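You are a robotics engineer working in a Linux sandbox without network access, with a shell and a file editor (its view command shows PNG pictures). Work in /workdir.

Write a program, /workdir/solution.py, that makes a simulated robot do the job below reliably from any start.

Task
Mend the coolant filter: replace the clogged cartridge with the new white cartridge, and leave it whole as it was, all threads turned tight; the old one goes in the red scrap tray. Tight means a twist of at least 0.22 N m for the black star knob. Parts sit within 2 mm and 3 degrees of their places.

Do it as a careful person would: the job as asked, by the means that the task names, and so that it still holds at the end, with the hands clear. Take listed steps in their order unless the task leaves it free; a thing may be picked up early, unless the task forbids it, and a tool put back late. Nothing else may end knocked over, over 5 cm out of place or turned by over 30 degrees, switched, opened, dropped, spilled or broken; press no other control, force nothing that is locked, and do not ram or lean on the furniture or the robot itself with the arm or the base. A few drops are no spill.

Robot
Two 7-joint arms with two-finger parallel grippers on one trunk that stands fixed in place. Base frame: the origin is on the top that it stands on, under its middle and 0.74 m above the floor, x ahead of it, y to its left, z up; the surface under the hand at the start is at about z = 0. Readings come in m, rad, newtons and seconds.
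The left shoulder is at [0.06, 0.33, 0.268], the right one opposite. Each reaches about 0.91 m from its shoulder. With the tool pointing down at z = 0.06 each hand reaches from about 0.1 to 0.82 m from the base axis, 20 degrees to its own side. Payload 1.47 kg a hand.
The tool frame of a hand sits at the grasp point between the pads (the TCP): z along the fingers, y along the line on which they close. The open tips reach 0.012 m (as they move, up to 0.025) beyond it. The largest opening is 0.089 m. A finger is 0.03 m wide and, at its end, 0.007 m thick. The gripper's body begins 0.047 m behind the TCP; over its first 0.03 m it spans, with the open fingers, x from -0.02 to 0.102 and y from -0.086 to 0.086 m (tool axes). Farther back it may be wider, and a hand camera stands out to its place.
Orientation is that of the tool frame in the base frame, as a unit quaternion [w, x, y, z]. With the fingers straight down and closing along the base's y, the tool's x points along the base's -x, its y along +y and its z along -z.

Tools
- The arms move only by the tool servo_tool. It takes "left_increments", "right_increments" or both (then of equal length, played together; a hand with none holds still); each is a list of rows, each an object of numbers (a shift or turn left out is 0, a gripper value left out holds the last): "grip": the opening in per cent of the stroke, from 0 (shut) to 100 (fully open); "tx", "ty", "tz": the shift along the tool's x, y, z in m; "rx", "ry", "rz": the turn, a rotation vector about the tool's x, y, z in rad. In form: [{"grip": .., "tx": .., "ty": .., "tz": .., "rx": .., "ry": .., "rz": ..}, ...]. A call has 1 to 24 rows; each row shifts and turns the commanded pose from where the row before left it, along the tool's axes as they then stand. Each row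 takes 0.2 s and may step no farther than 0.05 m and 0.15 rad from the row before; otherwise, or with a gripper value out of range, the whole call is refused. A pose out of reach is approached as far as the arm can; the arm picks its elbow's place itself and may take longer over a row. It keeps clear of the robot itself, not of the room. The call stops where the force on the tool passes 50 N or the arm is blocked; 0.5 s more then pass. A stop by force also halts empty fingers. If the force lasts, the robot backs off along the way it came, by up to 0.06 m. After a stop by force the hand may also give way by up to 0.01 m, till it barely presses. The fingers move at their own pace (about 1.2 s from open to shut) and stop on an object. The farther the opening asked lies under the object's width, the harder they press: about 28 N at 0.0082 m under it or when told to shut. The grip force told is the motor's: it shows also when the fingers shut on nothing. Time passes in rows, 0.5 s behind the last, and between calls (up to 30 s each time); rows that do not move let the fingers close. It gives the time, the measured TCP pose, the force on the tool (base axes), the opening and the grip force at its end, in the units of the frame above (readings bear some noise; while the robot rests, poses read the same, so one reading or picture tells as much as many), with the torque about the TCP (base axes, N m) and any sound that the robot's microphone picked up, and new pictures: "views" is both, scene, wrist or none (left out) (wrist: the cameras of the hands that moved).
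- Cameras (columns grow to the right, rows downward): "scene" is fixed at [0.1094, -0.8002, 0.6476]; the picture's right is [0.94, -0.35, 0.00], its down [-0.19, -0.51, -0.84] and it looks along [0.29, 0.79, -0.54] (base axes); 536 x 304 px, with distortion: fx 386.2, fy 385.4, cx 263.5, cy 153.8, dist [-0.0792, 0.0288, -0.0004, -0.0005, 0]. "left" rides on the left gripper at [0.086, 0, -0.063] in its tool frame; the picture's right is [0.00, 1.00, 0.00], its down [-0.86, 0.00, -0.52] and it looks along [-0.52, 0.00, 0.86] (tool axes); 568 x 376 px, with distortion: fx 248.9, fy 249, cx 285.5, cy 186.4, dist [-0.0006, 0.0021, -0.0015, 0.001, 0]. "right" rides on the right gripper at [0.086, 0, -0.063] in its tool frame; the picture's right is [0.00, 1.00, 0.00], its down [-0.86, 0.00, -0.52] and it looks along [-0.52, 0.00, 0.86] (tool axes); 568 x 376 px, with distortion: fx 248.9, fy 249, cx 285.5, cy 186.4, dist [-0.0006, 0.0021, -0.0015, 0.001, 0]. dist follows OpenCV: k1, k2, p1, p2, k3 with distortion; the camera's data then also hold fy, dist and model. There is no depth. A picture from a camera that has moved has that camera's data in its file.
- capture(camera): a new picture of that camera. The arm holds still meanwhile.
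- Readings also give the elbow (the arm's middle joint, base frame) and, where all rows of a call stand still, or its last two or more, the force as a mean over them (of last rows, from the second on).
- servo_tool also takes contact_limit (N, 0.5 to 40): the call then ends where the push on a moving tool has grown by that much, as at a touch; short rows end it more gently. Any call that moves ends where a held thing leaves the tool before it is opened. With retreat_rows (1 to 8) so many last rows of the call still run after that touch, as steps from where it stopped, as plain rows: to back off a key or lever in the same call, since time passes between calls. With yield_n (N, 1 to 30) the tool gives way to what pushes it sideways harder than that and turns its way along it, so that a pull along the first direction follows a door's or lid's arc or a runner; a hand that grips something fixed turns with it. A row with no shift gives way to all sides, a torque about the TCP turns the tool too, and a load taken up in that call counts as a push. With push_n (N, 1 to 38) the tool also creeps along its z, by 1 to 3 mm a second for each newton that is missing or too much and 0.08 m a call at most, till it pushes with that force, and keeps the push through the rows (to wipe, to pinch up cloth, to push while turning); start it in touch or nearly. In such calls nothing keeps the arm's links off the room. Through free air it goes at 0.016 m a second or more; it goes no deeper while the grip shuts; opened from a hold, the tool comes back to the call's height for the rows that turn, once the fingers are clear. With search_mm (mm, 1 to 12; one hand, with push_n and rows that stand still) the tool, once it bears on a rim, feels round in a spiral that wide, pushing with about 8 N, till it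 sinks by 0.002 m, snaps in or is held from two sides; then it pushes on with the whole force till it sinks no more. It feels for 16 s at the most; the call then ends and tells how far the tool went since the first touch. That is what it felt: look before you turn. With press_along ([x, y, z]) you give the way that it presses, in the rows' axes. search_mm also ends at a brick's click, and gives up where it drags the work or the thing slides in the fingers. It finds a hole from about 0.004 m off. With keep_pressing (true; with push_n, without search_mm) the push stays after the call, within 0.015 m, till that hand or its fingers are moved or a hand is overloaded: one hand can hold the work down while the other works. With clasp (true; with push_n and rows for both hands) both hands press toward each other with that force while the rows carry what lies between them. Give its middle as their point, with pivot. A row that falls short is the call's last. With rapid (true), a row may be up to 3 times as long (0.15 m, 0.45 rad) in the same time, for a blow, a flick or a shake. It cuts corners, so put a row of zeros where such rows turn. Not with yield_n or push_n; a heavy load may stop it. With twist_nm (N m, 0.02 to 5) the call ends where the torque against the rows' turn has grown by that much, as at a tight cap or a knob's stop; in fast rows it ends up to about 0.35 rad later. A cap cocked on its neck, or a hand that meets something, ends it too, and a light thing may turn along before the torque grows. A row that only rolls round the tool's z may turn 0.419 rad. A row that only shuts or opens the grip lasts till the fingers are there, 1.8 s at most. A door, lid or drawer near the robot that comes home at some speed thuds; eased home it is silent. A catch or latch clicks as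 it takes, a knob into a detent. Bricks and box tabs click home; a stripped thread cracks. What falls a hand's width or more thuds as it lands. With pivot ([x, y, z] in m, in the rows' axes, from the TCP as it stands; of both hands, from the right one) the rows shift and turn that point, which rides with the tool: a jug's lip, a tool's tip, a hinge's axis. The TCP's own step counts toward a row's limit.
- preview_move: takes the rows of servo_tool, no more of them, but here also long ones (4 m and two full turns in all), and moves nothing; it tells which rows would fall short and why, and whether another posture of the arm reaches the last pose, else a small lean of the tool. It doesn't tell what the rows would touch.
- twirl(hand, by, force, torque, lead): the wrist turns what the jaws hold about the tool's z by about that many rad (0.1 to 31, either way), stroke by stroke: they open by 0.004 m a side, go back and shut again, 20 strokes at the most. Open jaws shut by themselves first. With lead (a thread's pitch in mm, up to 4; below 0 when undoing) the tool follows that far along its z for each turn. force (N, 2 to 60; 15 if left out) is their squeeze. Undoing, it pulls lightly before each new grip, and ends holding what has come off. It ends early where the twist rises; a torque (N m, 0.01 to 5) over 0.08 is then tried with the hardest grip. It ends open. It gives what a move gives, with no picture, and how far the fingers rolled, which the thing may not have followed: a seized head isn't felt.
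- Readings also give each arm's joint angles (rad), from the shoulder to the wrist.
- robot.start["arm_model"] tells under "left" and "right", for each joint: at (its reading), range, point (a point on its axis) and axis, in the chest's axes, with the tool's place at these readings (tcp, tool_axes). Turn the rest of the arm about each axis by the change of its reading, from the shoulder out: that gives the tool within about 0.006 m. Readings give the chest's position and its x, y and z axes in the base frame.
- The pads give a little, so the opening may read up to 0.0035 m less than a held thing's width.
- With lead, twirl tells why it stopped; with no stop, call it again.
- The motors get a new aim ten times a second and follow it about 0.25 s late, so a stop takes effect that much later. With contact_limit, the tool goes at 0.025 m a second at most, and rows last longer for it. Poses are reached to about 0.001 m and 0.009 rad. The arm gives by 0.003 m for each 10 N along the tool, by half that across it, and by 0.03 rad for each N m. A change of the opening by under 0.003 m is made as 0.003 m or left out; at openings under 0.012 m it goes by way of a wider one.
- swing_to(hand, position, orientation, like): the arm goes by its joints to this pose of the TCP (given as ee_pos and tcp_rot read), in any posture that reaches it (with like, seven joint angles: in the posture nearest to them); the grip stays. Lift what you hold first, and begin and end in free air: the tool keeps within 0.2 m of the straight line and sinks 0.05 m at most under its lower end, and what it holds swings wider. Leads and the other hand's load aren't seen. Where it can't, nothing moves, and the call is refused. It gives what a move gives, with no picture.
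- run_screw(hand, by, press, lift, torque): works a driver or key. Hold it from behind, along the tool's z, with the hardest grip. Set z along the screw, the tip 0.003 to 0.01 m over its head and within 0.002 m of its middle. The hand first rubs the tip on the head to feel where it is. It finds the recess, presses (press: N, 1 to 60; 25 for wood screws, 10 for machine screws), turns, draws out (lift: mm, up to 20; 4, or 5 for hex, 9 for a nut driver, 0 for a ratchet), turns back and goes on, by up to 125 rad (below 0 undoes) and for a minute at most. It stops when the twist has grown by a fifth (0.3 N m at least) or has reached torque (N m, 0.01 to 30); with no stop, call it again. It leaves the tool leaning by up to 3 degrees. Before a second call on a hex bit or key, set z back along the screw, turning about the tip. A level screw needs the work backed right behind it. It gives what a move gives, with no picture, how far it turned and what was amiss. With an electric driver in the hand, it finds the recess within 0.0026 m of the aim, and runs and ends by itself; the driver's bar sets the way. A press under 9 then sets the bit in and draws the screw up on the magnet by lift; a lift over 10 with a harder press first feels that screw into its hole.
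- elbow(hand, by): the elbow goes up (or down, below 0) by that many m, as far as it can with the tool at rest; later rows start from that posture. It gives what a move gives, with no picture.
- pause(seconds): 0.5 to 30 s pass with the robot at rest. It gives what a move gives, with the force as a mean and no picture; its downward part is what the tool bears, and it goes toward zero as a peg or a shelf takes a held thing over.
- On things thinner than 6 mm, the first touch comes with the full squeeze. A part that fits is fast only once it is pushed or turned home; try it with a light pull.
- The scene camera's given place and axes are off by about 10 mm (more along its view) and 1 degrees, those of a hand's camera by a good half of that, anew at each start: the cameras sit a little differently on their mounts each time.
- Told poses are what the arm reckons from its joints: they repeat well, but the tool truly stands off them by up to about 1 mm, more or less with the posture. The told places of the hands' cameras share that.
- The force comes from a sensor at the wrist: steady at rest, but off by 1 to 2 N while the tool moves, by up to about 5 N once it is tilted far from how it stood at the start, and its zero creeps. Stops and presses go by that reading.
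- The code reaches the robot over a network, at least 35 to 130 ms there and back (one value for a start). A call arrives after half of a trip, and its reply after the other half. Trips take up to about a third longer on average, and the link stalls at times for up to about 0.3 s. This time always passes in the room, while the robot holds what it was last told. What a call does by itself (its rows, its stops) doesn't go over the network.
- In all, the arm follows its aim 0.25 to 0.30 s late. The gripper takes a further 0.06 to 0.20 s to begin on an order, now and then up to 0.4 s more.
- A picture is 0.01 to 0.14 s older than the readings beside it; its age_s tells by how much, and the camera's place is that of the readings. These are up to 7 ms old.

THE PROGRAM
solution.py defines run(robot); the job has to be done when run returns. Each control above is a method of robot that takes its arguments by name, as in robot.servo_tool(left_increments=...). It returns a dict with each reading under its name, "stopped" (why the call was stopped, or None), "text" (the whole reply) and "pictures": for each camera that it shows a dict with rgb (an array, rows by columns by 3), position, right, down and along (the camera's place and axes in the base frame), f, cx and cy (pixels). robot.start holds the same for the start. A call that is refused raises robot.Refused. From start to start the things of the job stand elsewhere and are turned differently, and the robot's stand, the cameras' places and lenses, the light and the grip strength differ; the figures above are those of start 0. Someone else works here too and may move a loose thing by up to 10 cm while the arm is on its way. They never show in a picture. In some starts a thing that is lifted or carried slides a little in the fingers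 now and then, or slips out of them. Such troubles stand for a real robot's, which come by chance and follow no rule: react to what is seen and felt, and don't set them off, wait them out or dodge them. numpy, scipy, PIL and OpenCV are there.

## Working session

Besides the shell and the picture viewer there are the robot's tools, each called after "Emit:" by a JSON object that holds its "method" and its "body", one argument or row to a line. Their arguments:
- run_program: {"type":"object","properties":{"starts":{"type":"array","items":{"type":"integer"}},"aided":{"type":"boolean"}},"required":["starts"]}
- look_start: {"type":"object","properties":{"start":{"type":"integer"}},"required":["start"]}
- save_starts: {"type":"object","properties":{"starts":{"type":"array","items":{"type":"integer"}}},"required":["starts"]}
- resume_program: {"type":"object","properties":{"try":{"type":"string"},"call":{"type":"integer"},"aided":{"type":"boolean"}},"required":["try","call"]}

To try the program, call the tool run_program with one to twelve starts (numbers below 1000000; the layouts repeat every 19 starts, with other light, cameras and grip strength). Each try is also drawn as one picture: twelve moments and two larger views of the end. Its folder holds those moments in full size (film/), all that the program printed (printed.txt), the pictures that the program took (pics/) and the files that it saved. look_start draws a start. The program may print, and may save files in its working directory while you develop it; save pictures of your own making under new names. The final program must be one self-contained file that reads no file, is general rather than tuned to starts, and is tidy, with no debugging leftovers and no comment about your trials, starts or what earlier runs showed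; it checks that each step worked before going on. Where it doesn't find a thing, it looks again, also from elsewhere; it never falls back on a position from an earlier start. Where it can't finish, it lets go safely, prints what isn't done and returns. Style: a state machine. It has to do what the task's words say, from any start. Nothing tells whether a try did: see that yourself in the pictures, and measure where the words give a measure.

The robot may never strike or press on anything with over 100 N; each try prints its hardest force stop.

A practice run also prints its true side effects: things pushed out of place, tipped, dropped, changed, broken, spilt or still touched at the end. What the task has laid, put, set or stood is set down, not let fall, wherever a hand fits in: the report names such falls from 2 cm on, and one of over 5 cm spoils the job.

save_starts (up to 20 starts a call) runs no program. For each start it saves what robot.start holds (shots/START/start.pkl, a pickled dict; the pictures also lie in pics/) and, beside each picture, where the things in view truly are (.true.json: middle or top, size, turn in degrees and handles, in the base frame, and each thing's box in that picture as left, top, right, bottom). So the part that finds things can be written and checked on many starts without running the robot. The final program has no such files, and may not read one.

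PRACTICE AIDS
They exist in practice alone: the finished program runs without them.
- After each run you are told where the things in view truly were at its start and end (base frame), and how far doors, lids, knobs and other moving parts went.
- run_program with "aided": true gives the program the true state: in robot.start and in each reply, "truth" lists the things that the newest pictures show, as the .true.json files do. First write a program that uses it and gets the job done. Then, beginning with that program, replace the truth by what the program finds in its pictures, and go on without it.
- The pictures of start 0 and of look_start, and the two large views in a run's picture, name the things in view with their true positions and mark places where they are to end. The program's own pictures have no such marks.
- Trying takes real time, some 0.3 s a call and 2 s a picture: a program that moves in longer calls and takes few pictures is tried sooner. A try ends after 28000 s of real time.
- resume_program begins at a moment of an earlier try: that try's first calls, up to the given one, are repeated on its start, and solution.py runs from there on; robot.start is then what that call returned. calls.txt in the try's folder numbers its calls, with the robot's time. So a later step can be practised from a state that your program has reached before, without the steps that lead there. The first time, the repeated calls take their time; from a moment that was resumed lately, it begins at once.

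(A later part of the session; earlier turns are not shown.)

View /tmp/l.png

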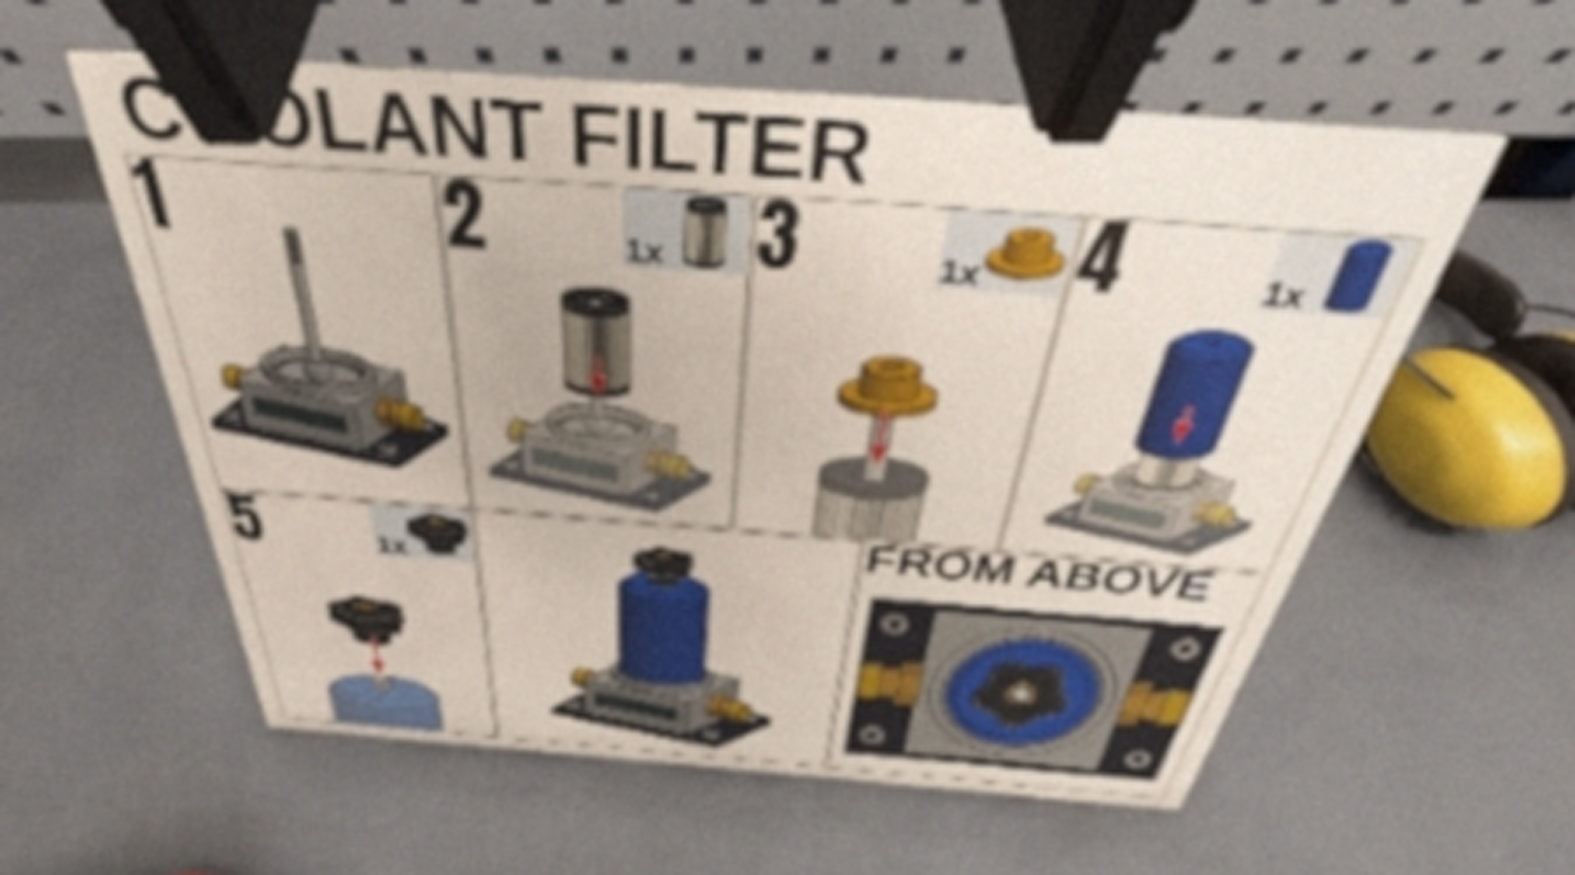

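View /tmp/m2.png

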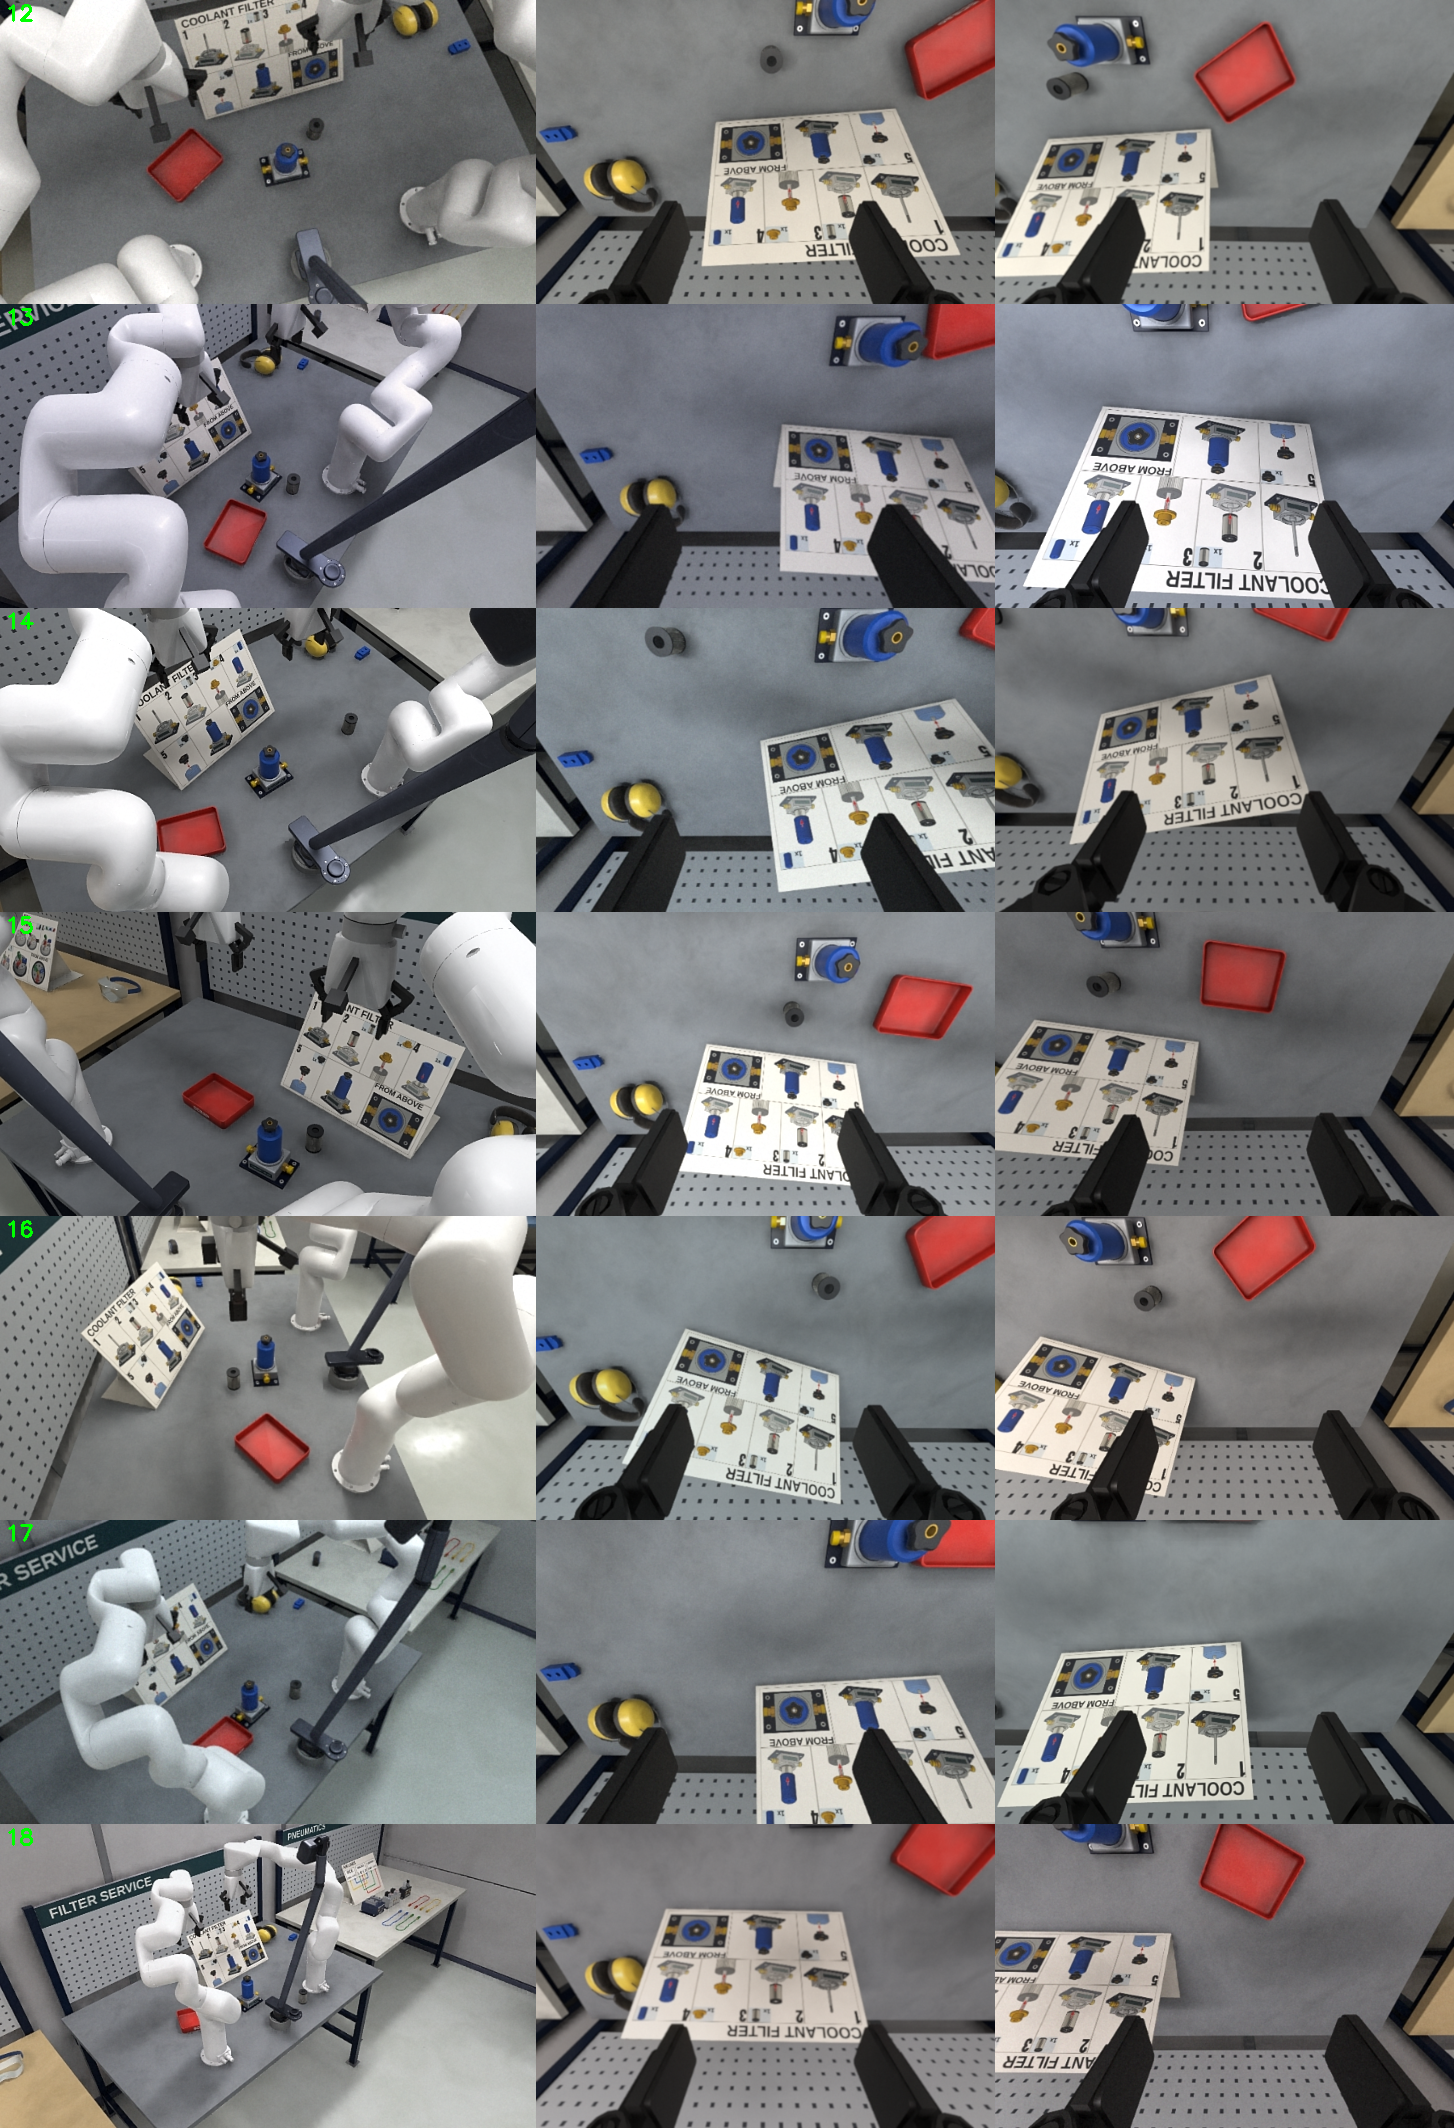

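```bash
mkdir -p /workdir/dev && cd /workdir/dev && cat > lib0.py <<'EOF'
import numpy as np, cv2, pickle, math
from scipy.spatial.transform import Rotation as Rot

def q2R(q):
    return Rot.from_quat([q[1], q[2], q[3], q[0]]).as_matrix()
def R2q(R):
    x, y, z, w = Rot.from_matrix(R).as_quat()
    return [float(w), float(x), float(y), float(z)]
def down(yaw=0.0, pitch=0.0):
    R0 = np.diag([-1.0, 1.0, -1.0])
    return Rot.from_euler('z', yaw).as_matrix() @ R0 @ Rot.from_euler('y', pitch).as_matrix()

class Dev:
    def __init__(s, robot):
        s.r = robot; s.last = robot.start; s.n = 0; s.log = []
    def pose(s, h):
        return np.array(s.last[h + '_ee_pos']), q2R(s.last[h + '_tcp_rot'])
    def call(s, name, h='right', tag='', **k):
        out = getattr(s.r, name)(**k)
        if 'right_ee_pos' in out: s.last = out
        s.n += 1
        if h + '_ee_pos' in out:
            p, R = s.pose(h)
            yaw = math.degrees(math.atan2(-R[1, 0], -R[0, 0]))
            print(s.n, name, tag, 't', out['t'], 'p', p, 'yaw %.1f' % yaw, 'z', R[:2, 2].round(4), 'F', out[h + '_force'], 'T', out[h + '_wrist_torque'], 'w', out[h + '_width'], out[h + '_gripper_force'], 'j7', out[h + '_joint angles'][6], 'stop', out['stopped'])
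            ex = [l for l in out['text'].split('\n') if not l.startswith(('left_', 'right_', 'chest', 't:'))]
            if ex: print('     ', ' | '.join(ex))
        else:
            print(s.n, name, tag, out['text'])
        return out
    def rows(s, h, p, R=None, step=0.04, grip=None, n=None):
        p0, R0 = s.pose(h)
        if R is None: R = R0
        rv = Rot.from_matrix(R0.T @ R).as_rotvec()
        d = np.array(p) - p0
        n = n or max(1, int(np.ceil(max(np.linalg.norm(d) / step, np.linalg.norm(rv) / 0.14))))
        out = []
        for i in range(n):
            Ri = R0 @ Rot.from_rotvec(rv * i / n).as_matrix()
            t = Ri.T @ d / n
            out.append(dict(tx=float(t[0]), ty=float(t[1]), tz=float(t[2]), rx=float(rv[0] / n), ry=float(rv[1] / n), rz=float(rv[2] / n)))
        if grip is not None: out[0]['grip'] = grip
        return out
    def go(s, h, p, R=None, step=0.04, grip=None, tag='', **k):
        rows = s.rows(h, p, R, step, grip)
        for i in range(0, len(rows), 24):
            o = s.call('servo_tool', h, tag, **{h + '_increments': rows[i:i + 24]}, **k)
            if o['stopped']: break
        return o
    def grip(s, h, g, **k):
        return s.call('servo_tool', h, 'grip %s' % g, **{h + '_increments': [dict(grip=g)]}, **k)
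    def snap(s, cam, name):
        o = s.r.capture(camera=cam)
        pic = o['pictures'][cam]
        rec = dict(pic=pic, state={k: v for k, v in s.last.items() if k not in ('pictures',)}, truth=o.get('truth'), keys=list(o.keys()))
        pickle.dump(rec, open(name + '.pkl', 'wb'))
        return o
    def truth(s, name, o=None):
        for t in (o or s.r.start)['truth']:
            if t['name'] == name: return t
EOF
cat > e1.py <<'EOF'
def run(robot):
    d = Dev(robot)
    print(robot.start['truth'])
    k = np.array(d.truth('black star knob')['centre'])
    c = np.array(d.truth('white cartridge')['centre'])
    h = 'right'
    d.go('left', [0.3, 0.35, 0.35], down())
    d.go(h, [k[0], k[1], 0.33], down()); o = d.snap(h, 'a0'); print(o['text'], o.keys())
    d.go(h, [k[0], k[1], 0.24], down()); d.snap(h, 'a1')
    d.go(h, [k[0], k[1], 0.19], down()); d.snap(h, 'a2')
    d.go(h, [k[0], k[1], 0.19], down(1.5)); d.snap(h, 'a3')
    d.go(h, [k[0], k[1], 0.19], down(0)); d.snap(h, 'a4')
    d.go(h, [k[0], k[1], 0.145], down(0), step=0.01); d.snap(h, 'a5')
    d.grip(h, 0); d.snap(h, 'a6')
    o = d.call('twirl', hand=h, by=-31, lead=-1.0); d.snap(h, 'a7')
    print(o['text'])
    d.snap('scene', 'a8')
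EOF
cat lib0.py e1.py > ../solution.py
```

```text
(no output)
```

Emit:
{"method": "run_program", "body": {
  "starts": [2],
  "aided": true
}}

```text
start 2: the program ran to its end; ended at 31 s after 18 calls; force stops 0; side effects: none; picture: runs/002_start2/film.png
truly, at the start (base frame, m): white cartridge middle [0.259, -0.307, 0.032], turned -78.0 degrees; blue filter housing middle [0.26, -0.05, 0.087], turned -90.0 degrees; black star knob middle [0.26, -0.05, 0.143], turned -90.0 degrees; scrap top [0.245, 0.246, 0.004], turned -125.0 degrees; leaflet middle [0.552, -0.049, 0.133], turned -78.0 degrees; red scrap tray middle [0.245, 0.246, 0.018], turned -125.0 degrees
truly, at the end (base frame, m): white cartridge middle [0.259, -0.307, 0.032], turned -78.0 degrees; blue filter housing middle [0.26, -0.05, 0.087], turned -90.0 degrees; black star knob middle [0.26, -0.05, 0.143], turned -92.0 degrees; scrap top [0.245, 0.246, 0.004], turned -125.0 degrees; leaflet middle [0.552, -0.049, 0.133], turned -78.0 degrees; red scrap tray middle [0.245, 0.246, 0.018], turned -125.0 degrees
ures'])
3 servo_tool  t 5.5 p [ 0.2597 -0.0504  0.2403] yaw -0.1 z [0. 0.] F [0.0, 0.0, 0.4] T [-0.01, 0.01, 0.0] w 0.0889 0.1 j7 -2.114 stop None
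      right joints allow a turn about the tool's z of: [6.109, -1.92]
4 servo_tool  t 6.7 p [ 0.2601 -0.0496  0.1901] yaw -0.1 z [-0.    -0.002] F [-0.3, 0.0, 0.5] T [-0.01, -0.04, 0.0] w 0.0889 0.2 j7 -2.117 stop None
      right joints allow a turn about the tool's z of: [6.109, -1.745]
5 servo_tool  t 9.6 p [ 0.2603 -0.0494  0.1899] yaw 86.1 z [0.0003 0.0085] F [-0.6, 0.1, 0.4] T [-0.01, -0.09, 0.0] w 0.0889 0.1 j7 -3.06 stop None
      right joints allow a turn about the tool's z of: [6.283, -0.349]
6 servo_tool  t 12.5 p [ 0.2594 -0.0505  0.1897] yaw -0.1 z [ 0.002 -0.004] F [-0.1, 0.0, 0.1] T [0.0, 0.0, 0.0] w 0.0889 0.1 j7 -1.756 stop None
      right joints allow a turn about the tool's z of: [5.236, -1.745]
7 servo_tool  t 14.3 p [ 0.2606 -0.0499  0.1458] yaw 0.1 z [-0.004 -0.   ] F [-0.1, -0.1, 0.7] T [0.01, -0.02, 0.0] w 0.0889 0.0 j7 -1.766 stop None
      right joints allow a turn about the tool's z of: [5.236, -1.745]
8 servo_tool grip 0 t 16.6 p [ 0.2605 -0.05    0.1458] yaw 0.1 z [-0.006  0.002] F [0.1, 1.1, 1.2] T [-0.42, -0.04, 0.02] w 0.0559 27.4 j7 -1.766 stop None
      right joints allow a turn about the tool's z of: [5.236, -1.745]
9 twirl  t 31.0 p [ 0.2617 -0.0501  0.1554] yaw 31.3 z [0. 0.] F [-0.1, 0.2, 0.5] T [-0.04, -0.01, 0.0] w 0.0705 0.0 j7 -2.255 stop it turns too hard, or the strokes slip, at about 0.87 N m
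      fingers rolled: -0.541 | strokes: 2 | stopped: it turns too hard, or the strokes slip, at about 0.87 N m
t: 31.0
left_ee_pos: [0.2996, 0.3496, 0.35]
left_tcp_rot: [0.0, 0.0, 1.0, 0.0]
left_force: [-0.1, 0.0, 0.6]
left_mean force: [-0.07, 0.06, 0.62]
left_wrist_torque: [-0.01, -0.02, 0.0]
left_width: 0.0889
left_gripper_force: 0.2
left_joint angles: [0.581, -0.902, -0.37, 2.332, -0.29, 1.674, -2.826]
left_elbow: [-0.096, 0.4559, 0.488]
right_ee_pos: [0.2617, -0.0501, 0.1554]
right_tcp_rot: [0.0, -0.27, 0.963, 0.0]
right_force: [-0.1, 0.2, 0.5]
right_mean force: [-0.36, 0.1, 0.69]
right_wrist_torque: [-0.04, -0.01, 0.0]
right_width: 0.0705
right_gripper_force: 0.0
right_joint angles: [2.011, -0.611, -1.012, 2.555, -0.604, 1.03, -2.255]
right_elbow: [0.162, -0.442, 0.5238]
chest position: [0.0001, -0.0, 0.268]
chest axes: [[1.0, 0.0, 0.0], [0.0, 1.0, 0.0], [0.0, 0.0, 1.0]]
fingers rolled: -0.541
strokes: 2
stopped: it turns too hard, or the strokes slip, at about 0.87 N m
```

```bash
cd /workdir/runs/002_start2; ls . pics film; head -c 2500 printed.txt; cat calls.txt | cut -c1-200; cat > /workdir/dev/mont.py <<'EOF'
import sys, pickle, cv2, numpy as np
out=sys.argv[1]; cols=int(sys.argv[2]); ims=[]
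for f in sys.argv[3:]:
    if f.endswith('.pkl'): im=pickle.load(open(f,'rb'))['pic']['rgb'][:,:,::-1].copy()
    else: im=cv2.imread(f)
    cv2.putText(im,f.split('/')[-1][:-4],(5,18),0,0.6,(0,255,0),1); ims.append(im)
H=max(i.shape[0] for i in ims); W=max(i.shape[1] for i in ims)
ims=[np.pad(i,((0,H-i.shape[0]),(0,W-i.shape[1]),(0,0))) for i in ims]
while len(ims)%cols: ims.append(np.zeros_like(ims[0]))
cv2.imwrite(out,np.vstack([np.hstack(ims[i:i+cols]) for i in range(0,len(ims),cols)]))
EOF
python3 /workdir/dev/mont.py /tmp/a.png 3 a?.pkl
```

```text
.:
a0.pkl
a1.pkl
a2.pkl
a3.pkl
a4.pkl
a5.pkl
a6.pkl
a7.pkl
a8.pkl
calls.txt
film
film.png
pics
printed.txt
solution.py

film:
00_0s.png
01_0s.png
02_6s.png
03_6s.png
04_13s.png
05_13s.png
06_31s.png
07_31s.png
08_31s.png
09_31s.png
10_31s.png
11_31s.png

pics:
000_left.json
000_left.png
000_right.json
000_right.png
000_scene.json
000_scene.png
003_right.json
003_right.png
006_right.json
006_right.png
008_right.json
008_right.png
010_right.json
010_right.png
013_right.json
013_right.png
015_right.json
015_right.png
017_right.json
017_right.png
020_right.json
020_right.png
021_scene.json
021_scene.png
[{'name': 'white cartridge', 'centre': [0.259, -0.307, 0.032], 'size': [0.042, 0.041, 0.064], 'yaw': -78.0, 'tilt': 0, 'foot_top_z': [0.0, 0.064]}, {'name': 'blue filter housing', 'centre': [0.26, -0.05, 0.087], 'size': [0.056, 0.056, 0.089], 'yaw': -90.0, 'tilt': 0, 'foot_top_z': [0.042, 0.131]}, {'name': 'black star knob', 'centre': [0.26, -0.05, 0.143], 'size': [0.035, 0.033, 0.023], 'yaw': -90.0, 'tilt': 0, 'foot_top_z': [0.131, 0.154]}, {'name': 'scrap', 'top': [0.245, 0.246, 0.004], 'size': [0.164, 0.124], 'yaw': -125.0}, {'name': 'leaflet', 'centre': [0.552, -0.049, 0.133], 'size': [0.42, 0.193, 0.265], 'yaw': -78.0,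 'tilt': 0, 'foot_top_z': [0.0, 0.265]}, {'name': 'red scrap tray', 'centre': [0.245, 0.246, 0.018], 'size': [0.17, 0.13, 0.035], 'yaw': -125.0, 'tilt': 0, 'foot_top_z': [0.0, 0.035]}]
1 servo_tool  t 2.4 p [0.2992 0.3501 0.3499] yaw -0.0 z [0. 0.] F [0.0, -0.1, 0.3] T [0.01, 0.0, 0.0] w 0.0889 0.0 j7 -2.826 stop None
      left joints allow a turn about the tool's z of: [1.571, -6.283]
2 servo_tool  t 4.2 p [ 0.2602 -0.0499  0.3293] yaw -0.0 z [ 0.    -0.002] F [0.1, 0.2, 0.2] T [-0.02, 0.01, 0.01] w 0.0889 0.0 j7 -2.112 stop None
      right joints allow a turn about the tool's z of: [6.109, -1.047]
taken dict_keys(['stopped', 'text', 'taken', 'truth', 'pictures'])
3 servo_tool  t 5.5 p [ 0.2597 -0.0504  0.2403] yaw -0.1 z [0. 0.] F [0.0, 0.0, 0.4] T [-0.01, 0.01, 0.0] w 0.0889 0.1 j7 -2.114 stop None
      right joints allow a turn about the tool's z of: [6.109, -1.92]
4 servo_tool  t 6.7 p [ 0.2601 -0.0496  0.1901] yaw -0.1 z [-0.    -0.002] F [-0.3, 0.0, 0.5] T [-0.01, -0.04, 0.0] w 0.0889 0.2 j7 -2.117 stop None
      right joints allow a turn about the tool's z of: [6.109, -1.745]
5 servo_tool  t 9.6 p [ 0.2603 -0.0494  0.1899] yaw 86.1 z [0.0003 0.0085] F [-0.6, 0.1, 0.4] T [-0.01, -0.09, 0.0] w 0.0889 0.1 j7 -3.06 stop None
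      right joints allow a turn about the tool's z of: [6.283, -0.349]
6 servo_tool  t 12.5 p [ 0.2594 -0.0505  0.1897] yaw -0.1 z [ 0.002 -0.004] F [-0.1, 0.0, 0.1] T [0.0, 0.0, 0.0] w 0.0889 0.1 j7 -1.756 stop None
      right joints allow a turn about the tool's z of: [5.236, -1.745]
7 servo_tool  t 14.3 p [ 0.2606 -0.0499  0.1458] yaw 0.1 z [-0.004 -0.   ] F [-0.1, -0.1, 0.7] T [0.01, -0.02, 0.0] w 0.0889 0.0 j7 -1.766 stop None
      right joints allow a turn about the tool's z of: [5.236, -1.745]
8 servo_tool grip 0 t 16.6 p [ 0.2605 -0.05    0.1458] yaw 0.1 z [-0.006  0.002] F [0.1, 1.1, 1.2] T [-0.42,1 2.4 s servo_tool
2 4.2 s servo_tool
3 4.3 s capture
4 5.5 s servo_tool
5 5.6 s capture
6 6.7 s servo_tool
7 6.7 s capture
8 9.6 s servo_tool
9 9.7 s capture
10 12.5 s servo_tool
11 12.6 s capture
12 14.3 s servo_tool
13 14.4 s capture
14 16.6 s servo_tool
15 16.7 s capture
16 31.0 s twirl
17 31.1 s capture
18 31.2 s capture
```

View /tmp/a.png

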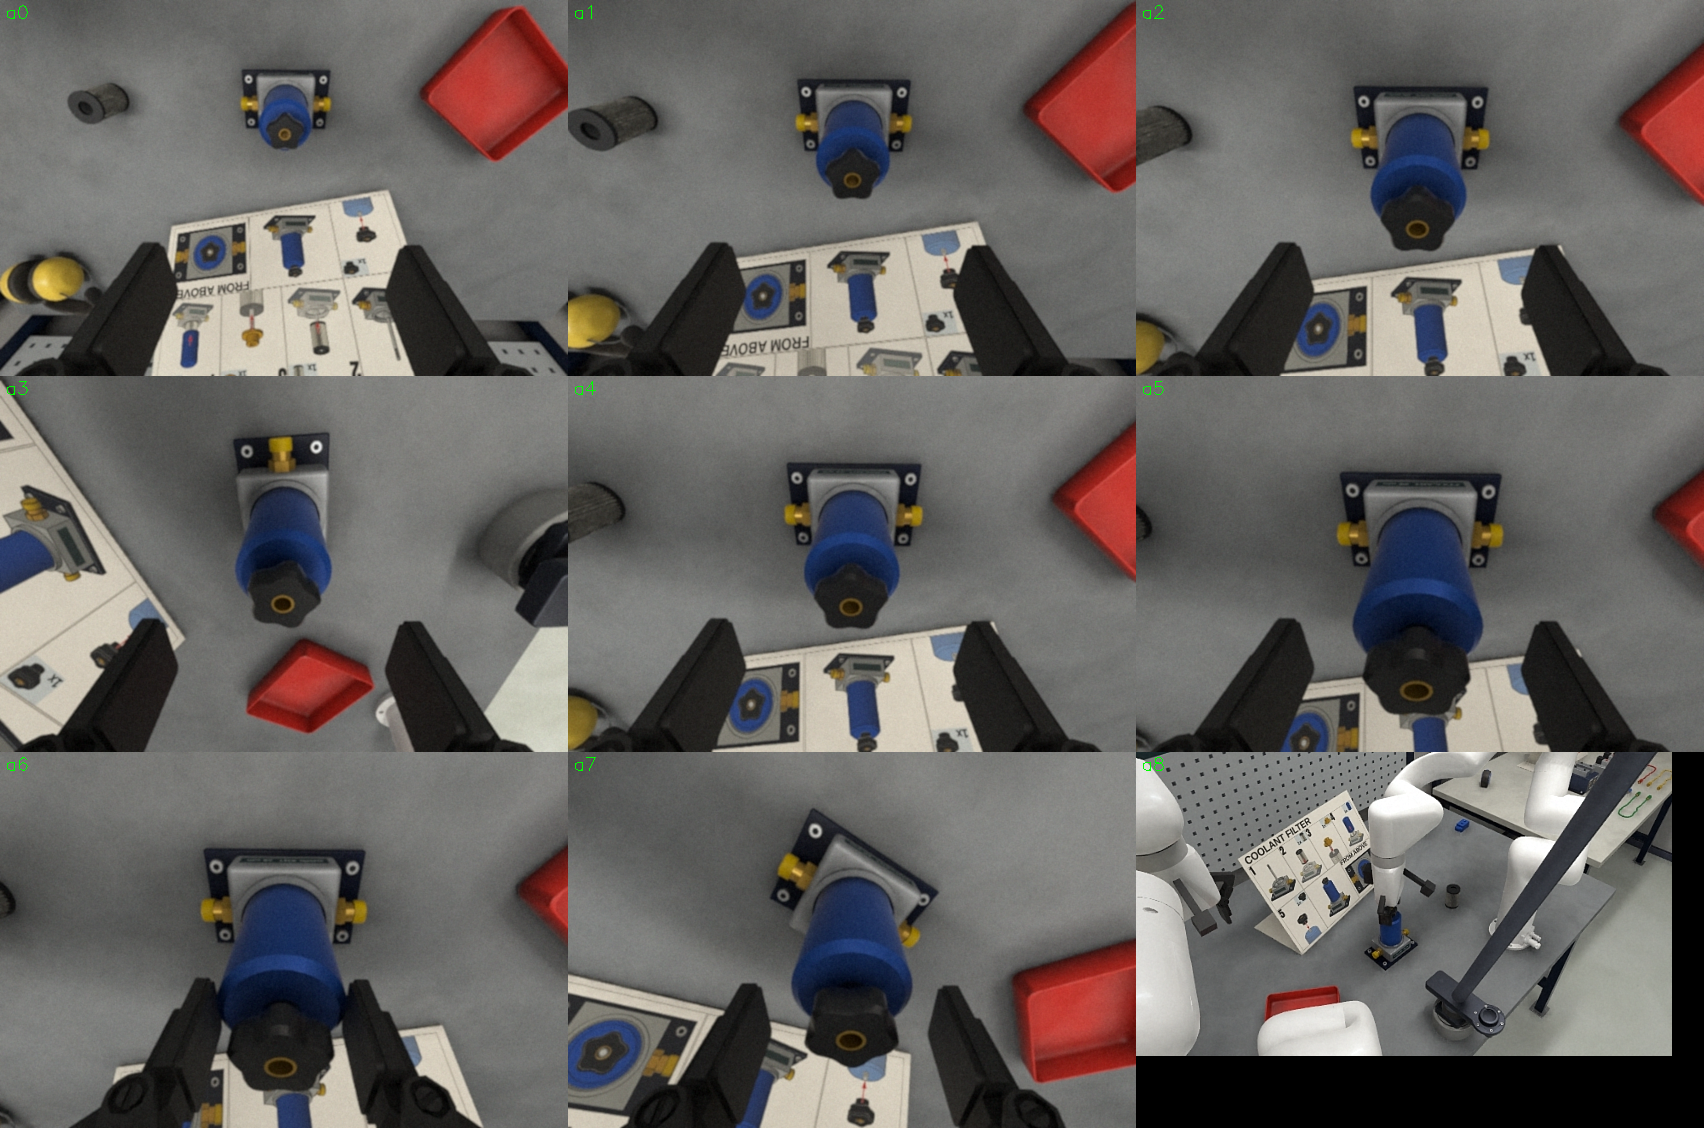

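```bash
cd /workdir/dev && cat > e2.py <<'EOF'
def run(robot):
    d = Dev(robot)
    k = np.array([0.26,-0.05,0.143])
    h = 'right'
    d.grip(h, 60)
    d.go(h, [k[0], k[1], 0.162], down(0), step=0.01); d.snap(h, 'a0')
    for i in range(3): d.go(h, [k[0], k[1], 0.162], down(0), step=0.01)
    d.grip(h, 0); d.snap(h, 'a1')
    for i in range(3):
        o = d.call('twirl', hand=h, by=-31, lead=-1.0); o2=d.snap(h, 'b%d'%i)
        print([t for t in o2['truth'] if 'knob' in t['name']])
        if o['stopped'] or o['right_gripper_force']>5: break
    d.snap('scene', 'a8')
EOF
cat lib0.py e2.py > ../solution.py
```

```text
(no output)
```

Emit:
{"method": "resume_program", "body": {
  "try": "002_start2",
  "call": 6,
  "aided": true
}}

```text
start 2: the program ran to its end; ended at 203 s after 15 calls; force stops 0; side effects: cf knob is still touched; picture: runs/003_start2/film.png
truly, at the start (base frame, m): white cartridge middle [0.259, -0.307, 0.032], turned -78.0 degrees; blue filter housing middle [0.26, -0.05, 0.087], turned -90.0 degrees; black star knob middle [0.26, -0.05, 0.143], turned -90.0 degrees; scrap top [0.245, 0.246, 0.004], turned -125.0 degrees; leaflet middle [0.552, -0.049, 0.133], turned -78.0 degrees; red scrap tray middle [0.245, 0.246, 0.018], turned -125.0 degrees
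truly, at the end (base frame, m): white cartridge middle [0.259, -0.307, 0.032], turned -78.0 degrees; blue filter housing middle [0.26, -0.05, 0.087], turned -90.0 degrees; black star knob middle [0.26, -0.05, 0.155], turned -8.0 degrees; scrap top [0.245, 0.246, 0.004], turned -125.0 degrees; leaflet middle [0.552, -0.049, 0.133], turned -78.0 degrees; red scrap tray middle [0.245, 0.246, 0.018], turned -125.0 degrees
1 servo_tool grip 60 t 8.1 p [ 0.2604 -0.0495  0.1903] yaw -0.1 z [0. 0.] F [-0.2, 0.1, 0.5] T [-0.02, -0.03, 0.0] w 0.0528 0.1 j7 -2.117 stop None
      right joints allow a turn about the tool's z of: [6.109, -1.745]
2 servo_tool  t 9.3 p [ 0.2597 -0.0498  0.1621] yaw -0.1 z [-0.    -0.002] F [0.1, 0.4, 0.9] T [-0.07, 0.02, 0.0] w 0.0528 0.1 j7 -2.121 stop None
      right joints allow a turn about the tool's z of: [6.109, -1.745]
3 servo_tool  t 10.3 p [ 0.2595 -0.0499  0.1622] yaw 0.5 z [0. 0.] F [-0.1, 0.3, 0.9] T [-0.05, -0.01, 0.01] w 0.0528 0.2 j7 -2.129 stop None
      right joints allow a turn about the tool's z of: [6.109, -1.745]
4 servo_tool  t 11.1 p [ 0.2605 -0.0504  0.1619] yaw -0.1 z [0. 0.] F [-0.1, 0.2, 0.6] T [-0.03, -0.01, 0.01] w 0.0528 0.0 j7 -2.124 stop None
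      right joints allow a turn about the tool's z of: [6.109, -1.745]
5 servo_tool  t 12.0 p [ 0.2598 -0.0498  0.1619] yaw -0.1 z [0. 0.] F [-0.2, 0.3, 0.4] T [-0.05, -0.03, 0.01] w 0.0528 0.0 j7 -2.121 stop None
      right joints allow a turn about the tool's z of: [6.109, -1.745]
6 servo_tool grip 0 t 13.4 p [ 0.2598 -0.05    0.1619] yaw -0.0 z [ 0.    -0.002] F [0.0, 0.1, 0.6] T [-0.03, 0.03, -0.01] w 0.0348 27.6 j7 -2.121 stop None
      right joints allow a turn about the tool's z of: [6.109, -1.745]
7 twirl  t 77.8 p [ 0.2602 -0.0507  0.165 ] yaw 80.2 z [-0.002  -0.0069] F [0.2, -0.1, 0.2] T [0.02, 0.03, 0.0] w 0.0515 0.0 j7 -3.068 stop None
      fingers rolled: -13.963 | strokes: 5
[{'name': 'black star knob', 'centre': [0.26, -0.05, 0.145], 'size': [0.035, 0.033, 0.023], 'yaw': -10.0, 'tilt': 0, 'foot_top_z': [0.134, 0.157]}]
8 twirl  t 141.5 p [ 0.26   -0.0499  0.1675] yaw 80.2 z [ 0.0138 -0.004 ] F [0.5, -0.4, 0.3] T [0.08, 0.07, -0.01] w 0.0515 0.1 j7 -3.063 stop None
      fingers rolled: -12.566 | strokes: 5
[{'name': 'black star knob', 'centre': [0.26, -0.05, 0.148], 'size': [0.035, 0.033, 0.023], 'yaw': -10.0, 'tilt': 0, 'foot_top_z': [0.136, 0.159]}]
9 twirl  t 202.6 p [ 0.2605 -0.0505  0.1747] yaw 80.3 z [0.0002 0.0028] F [0.2, -0.2, 0.1] T [0.04, 0.03, -0.01] w 0.0348 27.9 j7 -3.005 stop it has come off its thread and is still held
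      fingers rolled: -12.566 | strokes: 5 | stopped: it has come off its thread and is still held
[{'name': 'black star knob', 'centre': [0.26, -0.05, 0.155], 'size': [0.035, 0.033, 0.023], 'yaw': -8.0, 'tilt': 1, 'foot_top_z': [0.143, 0.167]}]
```

```bash
cd /workdir/dev && sed -i "s/ex = \[l for l in out\['text'\].split('\\\\n') if not l.startswith(('left_', 'right_', 'chest', 't:'))\]/ex = [l for l in out['text'].split('\\\\n') if not l.startswith(('left_', 'right_', 'chest', 't:')) and 'joints allow' not in l]/" lib0.py && grep -n "ex = " lib0.py; cat ../runs/003_start2/calls.txt; cat > e3.py <<'EOF'
def T(o, *names):
    for t in o['truth']:
        if any(n in t['name'] for n in names): print('      ', t)
def run(robot):
    d = Dev(robot)
    k = np.array([0.26,-0.05,0.143])
    h = 'right'
    p,R=d.pose(h)
    d.go(h, [k[0], k[1], 0.20], R, step=0.01); T(d.snap(h, 'a0'),'knob')
    d.go(h, [k[0], k[1], 0.22], down(0)); T(d.snap(h, 'a1'),'knob')
    d.go(h, [0.36, -0.15, 0.22], down(0))
    d.go(h, [0.36, -0.15, 0.05], down(0))
    d.go(h, [0.36, -0.15, 0.02], down(0), step=0.002, contact_limit=3); T(d.snap(h, 'a2'),'knob')
    d.grip(h, 60)
    d.go(h, [0.36, -0.15, 0.10], down(0)); T(d.snap(h, 'a3'),'knob')
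    d.go(h, [0.36, -0.15, 0.22], down(0), grip=100)
    d.go(h, [k[0], k[1], 0.22], down(0));
    d.go(h, [k[0], k[1], 0.17], down(0)); T(d.snap(h, 'a4'),'housing')
    d.go(h, [k[0], k[1], 0.12], down(0), step=0.01); T(d.snap(h, 'a5'),'housing')
    d.grip(h, 0); T(d.snap(h, 'a6'),'housing')
    d.go(h, [k[0], k[1], 0.13], down(0), step=0.002, contact_limit=20)
    d.go(h, [k[0], k[1], 0.24], down(0), step=0.01); T(d.snap(h, 'a7'),'')
    d.snap('scene', 'a8')
    d.go(h, [0.36, 0.05, 0.24], down(0)); T(d.snap(h, 'b0'),'housing')
    d.go(h, [0.36, 0.05, 0.09], down(0))
    d.go(h, [0.36, 0.05, 0.07], down(0), step=0.002, contact_limit=3); T(d.snap(h, 'b1'),'housing')
    d.grip(h, 100)
    d.go(h, [0.36, 0.05, 0.22], down(0)); T(d.snap(h, 'b2'),'housing')
    d.go(h, [k[0], k[1], 0.22], down(0)); T(d.snap(h, 'b3'),'')
    d.go(h, [k[0], k[1], 0.17], down(0)); d.snap(h, 'b4')
    d.go(h, [k[0], k[1], 0.14], down(0)); d.snap(h, 'b5')
EOF
cat lib0.py e3.py > ../solution.py
```

```text
26:            ex = [l for l in out['text'].split('\n') if not l.startswith(('left_', 'right_', 'chest', 't:')) and 'joints allow' not in l]
1 2.4 s servo_tool
2 4.2 s servo_tool
3 4.3 s capture
4 5.5 s servo_tool
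5 5.6 s capture
6 6.7 s servo_tool
7 8.1 s servo_tool
8 9.3 s servo_tool
9 9.4 s capture
10 10.3 s servo_tool
11 11.1 s servo_tool
12 12.0 s servo_tool
13 13.4 s servo_tool
14 13.5 s capture
15 77.8 s twirl
16 77.9 s capture
17 141.5 s twirl
18 141.6 s capture
19 202.6 s twirl
20 202.7 s capture
21 202.8 s capture
```

Emit:
{"method": "resume_program", "body": {
  "try": "003_start2",
  "call": 19,
  "aided": true
}}

```text
start 2: the program ran to its end; ended at 241 s after 37 calls; force stops 0; side effects: none; picture: runs/004_start2/film.png
truly, at the start (base frame, m): white cartridge middle [0.259, -0.307, 0.032], turned -78.0 degrees; blue filter housing middle [0.26, -0.05, 0.087], turned -90.0 degrees; black star knob middle [0.26, -0.05, 0.143], turned -90.0 degrees; scrap top [0.245, 0.246, 0.004], turned -125.0 degrees; leaflet middle [0.552, -0.049, 0.133], turned -78.0 degrees; red scrap tray middle [0.245, 0.246, 0.018], turned -125.0 degrees
truly, at the end (base frame, m): white cartridge middle [0.259, -0.307, 0.032], turned -78.0 degrees; yellow retainer middle [0.26, -0.05, 0.112], turned -90.0 degrees; blue filter housing middle [0.359, 0.049, 0.045], turned -90.0 degrees; black star knob middle [0.36, -0.15, 0.012], turned -88.0 degrees; clogged cartridge middle [0.26, -0.05, 0.074], turned -90.0 degrees; scrap top [0.245, 0.246, 0.004], turned -125.0 degrees; leaflet middle [0.552, -0.049, 0.133], turned -78.0 degrees; red scrap tray middle [0.245, 0.246, 0.018], turned -125.0 degrees
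 tool changed by as much as was asked; the commanded pose now lies on the row's line, as far along as the tool got
      stopped in row 9 (right hand): the force on the tool changed by as much as was asked; the commanded pose now lies on the row's line, as far along as the tool got
       {'name': 'blue filter housing', 'centre': [0.359, 0.049, 0.045], 'size': [0.056, 0.056, 0.089], 'yaw': -90.0, 'tilt': 1, 'foot_top_z': [0.0, 0.09]}
18 servo_tool grip 100 t 235.2 p [0.3601 0.0498 0.078 ] yaw -0.0 z [ 0.    -0.004] F [0.4, -0.1, 0.7] T [0.03, 0.05, -0.01] w 0.0884 0.1 j7 -2.63 stop None
19 servo_tool  t 236.8 p [0.3599 0.0493 0.2204] yaw -0.0 z [0.    0.004] F [0.6, 0.2, 0.0] T [-0.02, 0.08, -0.01] w 0.0884 0.0 j7 -2.382 stop None
       {'name': 'blue filter housing', 'centre': [0.359, 0.049, 0.045], 'size': [0.056, 0.056, 0.089], 'yaw': -90.0, 'tilt': 0, 'foot_top_z': [0.0, 0.089]}
20 servo_tool  t 238.4 p [ 0.2601 -0.0504  0.2201] yaw -0.0 z [0.002 0.008] F [0.8, 0.3, 0.4] T [-0.03, 0.13, 0.0] w 0.0884 0.0 j7 -1.766 stop None
       {'name': 'white cartridge', 'centre': [0.259, -0.307, 0.032], 'size': [0.042, 0.041, 0.064], 'yaw': -78.0, 'tilt': 0, 'foot_top_z': [0.0, 0.064]}
       {'name': 'yellow retainer', 'centre': [0.26, -0.05, 0.112], 'size': [0.036, 0.036, 0.021], 'yaw': -90.0, 'tilt': 0, 'foot_top_z': [0.101, 0.122]}
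       {'name': 'blue filter housing', 'centre': [0.359, 0.049, 0.045], 'size': [0.056, 0.056, 0.089], 'yaw': -90.0, 'tilt': 0, 'foot_top_z': [0.0, 0.089]}
       {'name': 'black star knob', 'centre': [0.36, -0.15, 0.012], 'size': [0.035, 0.033, 0.023], 'yaw': -88.0, 'tilt': 0, 'foot_top_z': [0.0, 0.023]}
       {'name': 'clogged cartridge', 'centre': [0.26, -0.05, 0.074], 'size': [0.042, 0.041, 0.064], 'yaw': -90.0, 'tilt': 0, 'foot_top_z': [0.042, 0.106]}
       {'name': 'scrap', 'top': [0.245, 0.246, 0.004], 'size': [0.164, 0.124], 'yaw': -125.0}
       {'name': 'leaflet', 'centre': [0.552, -0.049, 0.133], 'size': [0.42, 0.193, 0.265], 'yaw': -78.0, 'tilt': 0, 'foot_top_z': [0.0, 0.265]}
       {'name': 'red scrap tray', 'centre': [0.245, 0.246, 0.018], 'size': [0.17, 0.13, 0.035], 'yaw': -125.0, 'tilt': 0, 'foot_top_z': [0.0, 0.035]}
21 servo_tool  t 239.5 p [ 0.2598 -0.0505  0.1692] yaw -0.0 z [-0.002 -0.01 ] F [0.7, -0.3, 0.3] T [0.06, 0.1, -0.01] w 0.0884 0.1 j7 -1.765 stop None
22 servo_tool  t 240.4 p [ 0.2603 -0.0497  0.1405] yaw -0.0 z [0.    0.002] F [0.5, 0.1, 0.4] T [0.0, 0.07, -0.01] w 0.0884 0.1 j7 -1.775 stop None
```

```bash
cd /workdir/runs/004_start2; head -30 printed.txt | cut -c1-220; python3 /workdir/dev/mont.py /tmp/a.png 3 a0.pkl a2.pkl a3.pkl a6.pkl a7.pkl a8.pkl b2.pkl b3.pkl b4.pkl b5.pkl
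```

```text
1 servo_tool  t 203.9 p [ 0.2596 -0.0498  0.1996] yaw 80.3 z [0.0002 0.0028] F [0.6, 0.1, -0.5] T [-0.01, 0.08, -0.01] w 0.0348 28.3 j7 -2.955 stop None
       {'name': 'black star knob', 'centre': [0.26, -0.05, 0.18], 'size': [0.035, 0.033, 0.023], 'yaw': -8.0, 'tilt': 1, 'foot_top_z': [0.168, 0.193]}
2 servo_tool  t 206.8 p [ 0.26   -0.0505  0.2208] yaw 0.2 z [ 0.002 -0.002] F [0.5, -0.7, 0.1] T [0.12, 0.07, -0.01] w 0.0348 28.1 j7 -1.768 stop None
       {'name': 'black star knob', 'centre': [0.26, -0.05, 0.201], 'size': [0.035, 0.033, 0.023], 'yaw': -88.0, 'tilt': 1, 'foot_top_z': [0.189, 0.213]}
3 servo_tool  t 208.4 p [ 0.3596 -0.1502  0.2194] yaw -0.1 z [-0.002  0.004] F [0.6, -0.2, 0.1] T [0.04, 0.08, 0.0] w 0.0348 28.4 j7 -2.033 stop None
4 servo_tool  t 210.0 p [ 0.3602 -0.1502  0.0509] yaw 0.0 z [ 0.004 -0.004] F [0.4, 0.0, 0.4] T [0.01, 0.06, -0.01] w 0.0348 28.0 j7 -1.953 stop None
5 servo_tool  t 213.0 p [ 0.3603 -0.1495  0.0312] yaw 0.1 z [ 0.002 -0.002] F [0.4, 0.0, 0.6] T [0.01, 0.03, 0.0] w 0.0348 28.3 j7 -1.925 stop stopped in row 12 (right hand): the force on the tool changed by as much as w
      stopped in row 12 (right hand): the force on the tool changed by as much as was asked; the commanded pose now lies on the row's line, as far along as the tool got
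       {'name': 'black star knob', 'centre': [0.36, -0.149, 0.012], 'size': [0.035, 0.033, 0.023], 'yaw': -88.0, 'tilt': 1, 'foot_top_z': [0.0, 0.024]}
6 servo_tool grip 60 t 214.3 p [ 0.3603 -0.1496  0.0312] yaw 0.1 z [ 0.002 -0.002] F [0.2, 0.0, 0.4] T [0.02, 0.04, -0.01] w 0.0536 0.0 j7 -1.925 stop None
7 servo_tool  t 215.4 p [ 0.3601 -0.1503  0.1005] yaw 0.1 z [-0.     0.008] F [0.7, 0.3, 1.0] T [-0.03, 0.1, -0.01] w 0.0536 0.0 j7 -2.012 stop None
       {'name': 'black star knob', 'centre': [0.36, -0.15, 0.012], 'size': [0.035, 0.033, 0.023], 'yaw': -88.0, 'tilt': 0, 'foot_top_z': [0.0, 0.023]}
8 servo_tool  t 216.7 p [ 0.36   -0.1495  0.2192] yaw -0.3 z [-0.    -0.006] F [0.0, 0.5, 0.5] T [-0.05, 0.01, -0.01] w 0.0889 0.0 j7 -2.04 stop None
9 servo_tool  t 218.2 p [ 0.2597 -0.0495  0.2211] yaw 0.2 z [-0.     0.002] F [0.4, 0.2, 0.2] T [-0.01, 0.06, -0.01] w 0.0889 0.1 j7 -1.782 stop None
10 servo_tool  t 219.2 p [ 0.2605 -0.0506  0.1694] yaw -0.3 z [-0.006 -0.002] F [0.8, 0.1, 0.1] T [0.0, 0.11, 0.0] w 0.0889 0.0 j7 -1.773 stop None
       {'name': 'blue filter housing', 'centre': [0.26, -0.05, 0.087], 'size': [0.056, 0.056, 0.089], 'yaw': -90.0, 'tilt': 0, 'foot_top_z': [0.042, 0.131]}
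11 servo_tool  t 220.9 p [ 0.2603 -0.0505  0.1199] yaw 0.3 z [-0.     0.004] F [0.5, -0.1, 0.3] T [0.03, 0.07, 0.0] w 0.0889 0.1 j7 -1.799 stop None
       {'name': 'blue filter housing', 'centre': [0.26, -0.05, 0.087], 'size': [0.056, 0.056, 0.089], 'yaw': -90.0, 'tilt': 0, 'foot_top_z': [0.042, 0.131]}
12 servo_tool grip 0 t 223.2 p [ 0.26   -0.0507  0.1201] yaw 0.2 z [ 0.006 -0.002] F [0.5, 0.2, 0.8] T [0.01, 0.07, -0.01] w 0.0559 27.6 j7 -1.792 stop None
       {'name': 'blue filter housing', 'centre': [0.26, -0.051, 0.087], 'size': [0.056, 0.056, 0.089], 'yaw': -90.0, 'tilt': 0, 'foot_top_z': [0.042, 0.131]}
13 servo_tool  t 225.0 p [ 0.2598 -0.0499  0.1302] yaw 0.2 z [-0.002  0.006] F [0.4, 0.0, -1.6] T [0.01, 0.05, -0.01] w 0.0559 27.8 j7 -1.794 stop None
14 servo_tool  t 227.8 p [ 0.2598 -0.0495  0.2407] yaw -0.3 z [-0.    -0.004] F [0.2, 0.3, -1.1] T [-0.04, 0.03, -0.01] w 0.0559 27.2 j7 -1.766 stop None
       {'name': 'white cartridge', 'centre': [0.259, -0.307, 0.032], 'size': [0.042, 0.041, 0.064], 'yaw': -78.0, 'tilt': 0, 'foot_top_z': [0.0, 0.064]}
       {'name': 'yellow retainer', 'centre': [0.26, -0.05, 0.112], 'size': [0.036, 0.036, 0.021], 'yaw': -90.0, 'tilt': 0, 'foot_top_z': [0.101, 0.122]}
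       {'name': 'blue filter housing', 'centre': [0.259, -0.05, 0.207], 'size': [0.056, 0.056, 0.089], 'yaw': -91.0, 'tilt': 0, 'foot_top_z': [0.163, 0.252]}
       {'name': 'black star knob', 'centre': [0.36, -0.15, 0.012], 'size': [0.035, 0.033, 0.023], 'yaw': -88.0, 'tilt': 0, 'foot_top_z': [0.0, 0.023]}
       {'name': 'clogged cartridge', 'centre': [0.26, -0.05, 0.074], 'size': [0.042, 0.041, 0.064], 'yaw': -90.0, 'tilt': 0, 'foot_top_z': [0.042, 0.106]}
       {'name': 'scrap', 'top': [0.245, 0.246, 0.004], 'size': [0.164, 0.124], 'yaw': -125.0}
       {'name': 'leaflet', 'centre': [0.552, -0.049, 0.133], 'size': [0.42, 0.193, 0.265], 'yaw': -78.0, 'tilt': 0, 'foot_top_z': [0.0, 0.265]}
       {'name': 'red scrap tray', 'centre': [0.245, 0.246, 0.018], 'size': [0.17, 0.13, 0.035], 'yaw': -125.0, 'tilt': 0, 'foot_top_z': [0.0, 0.035]}
```

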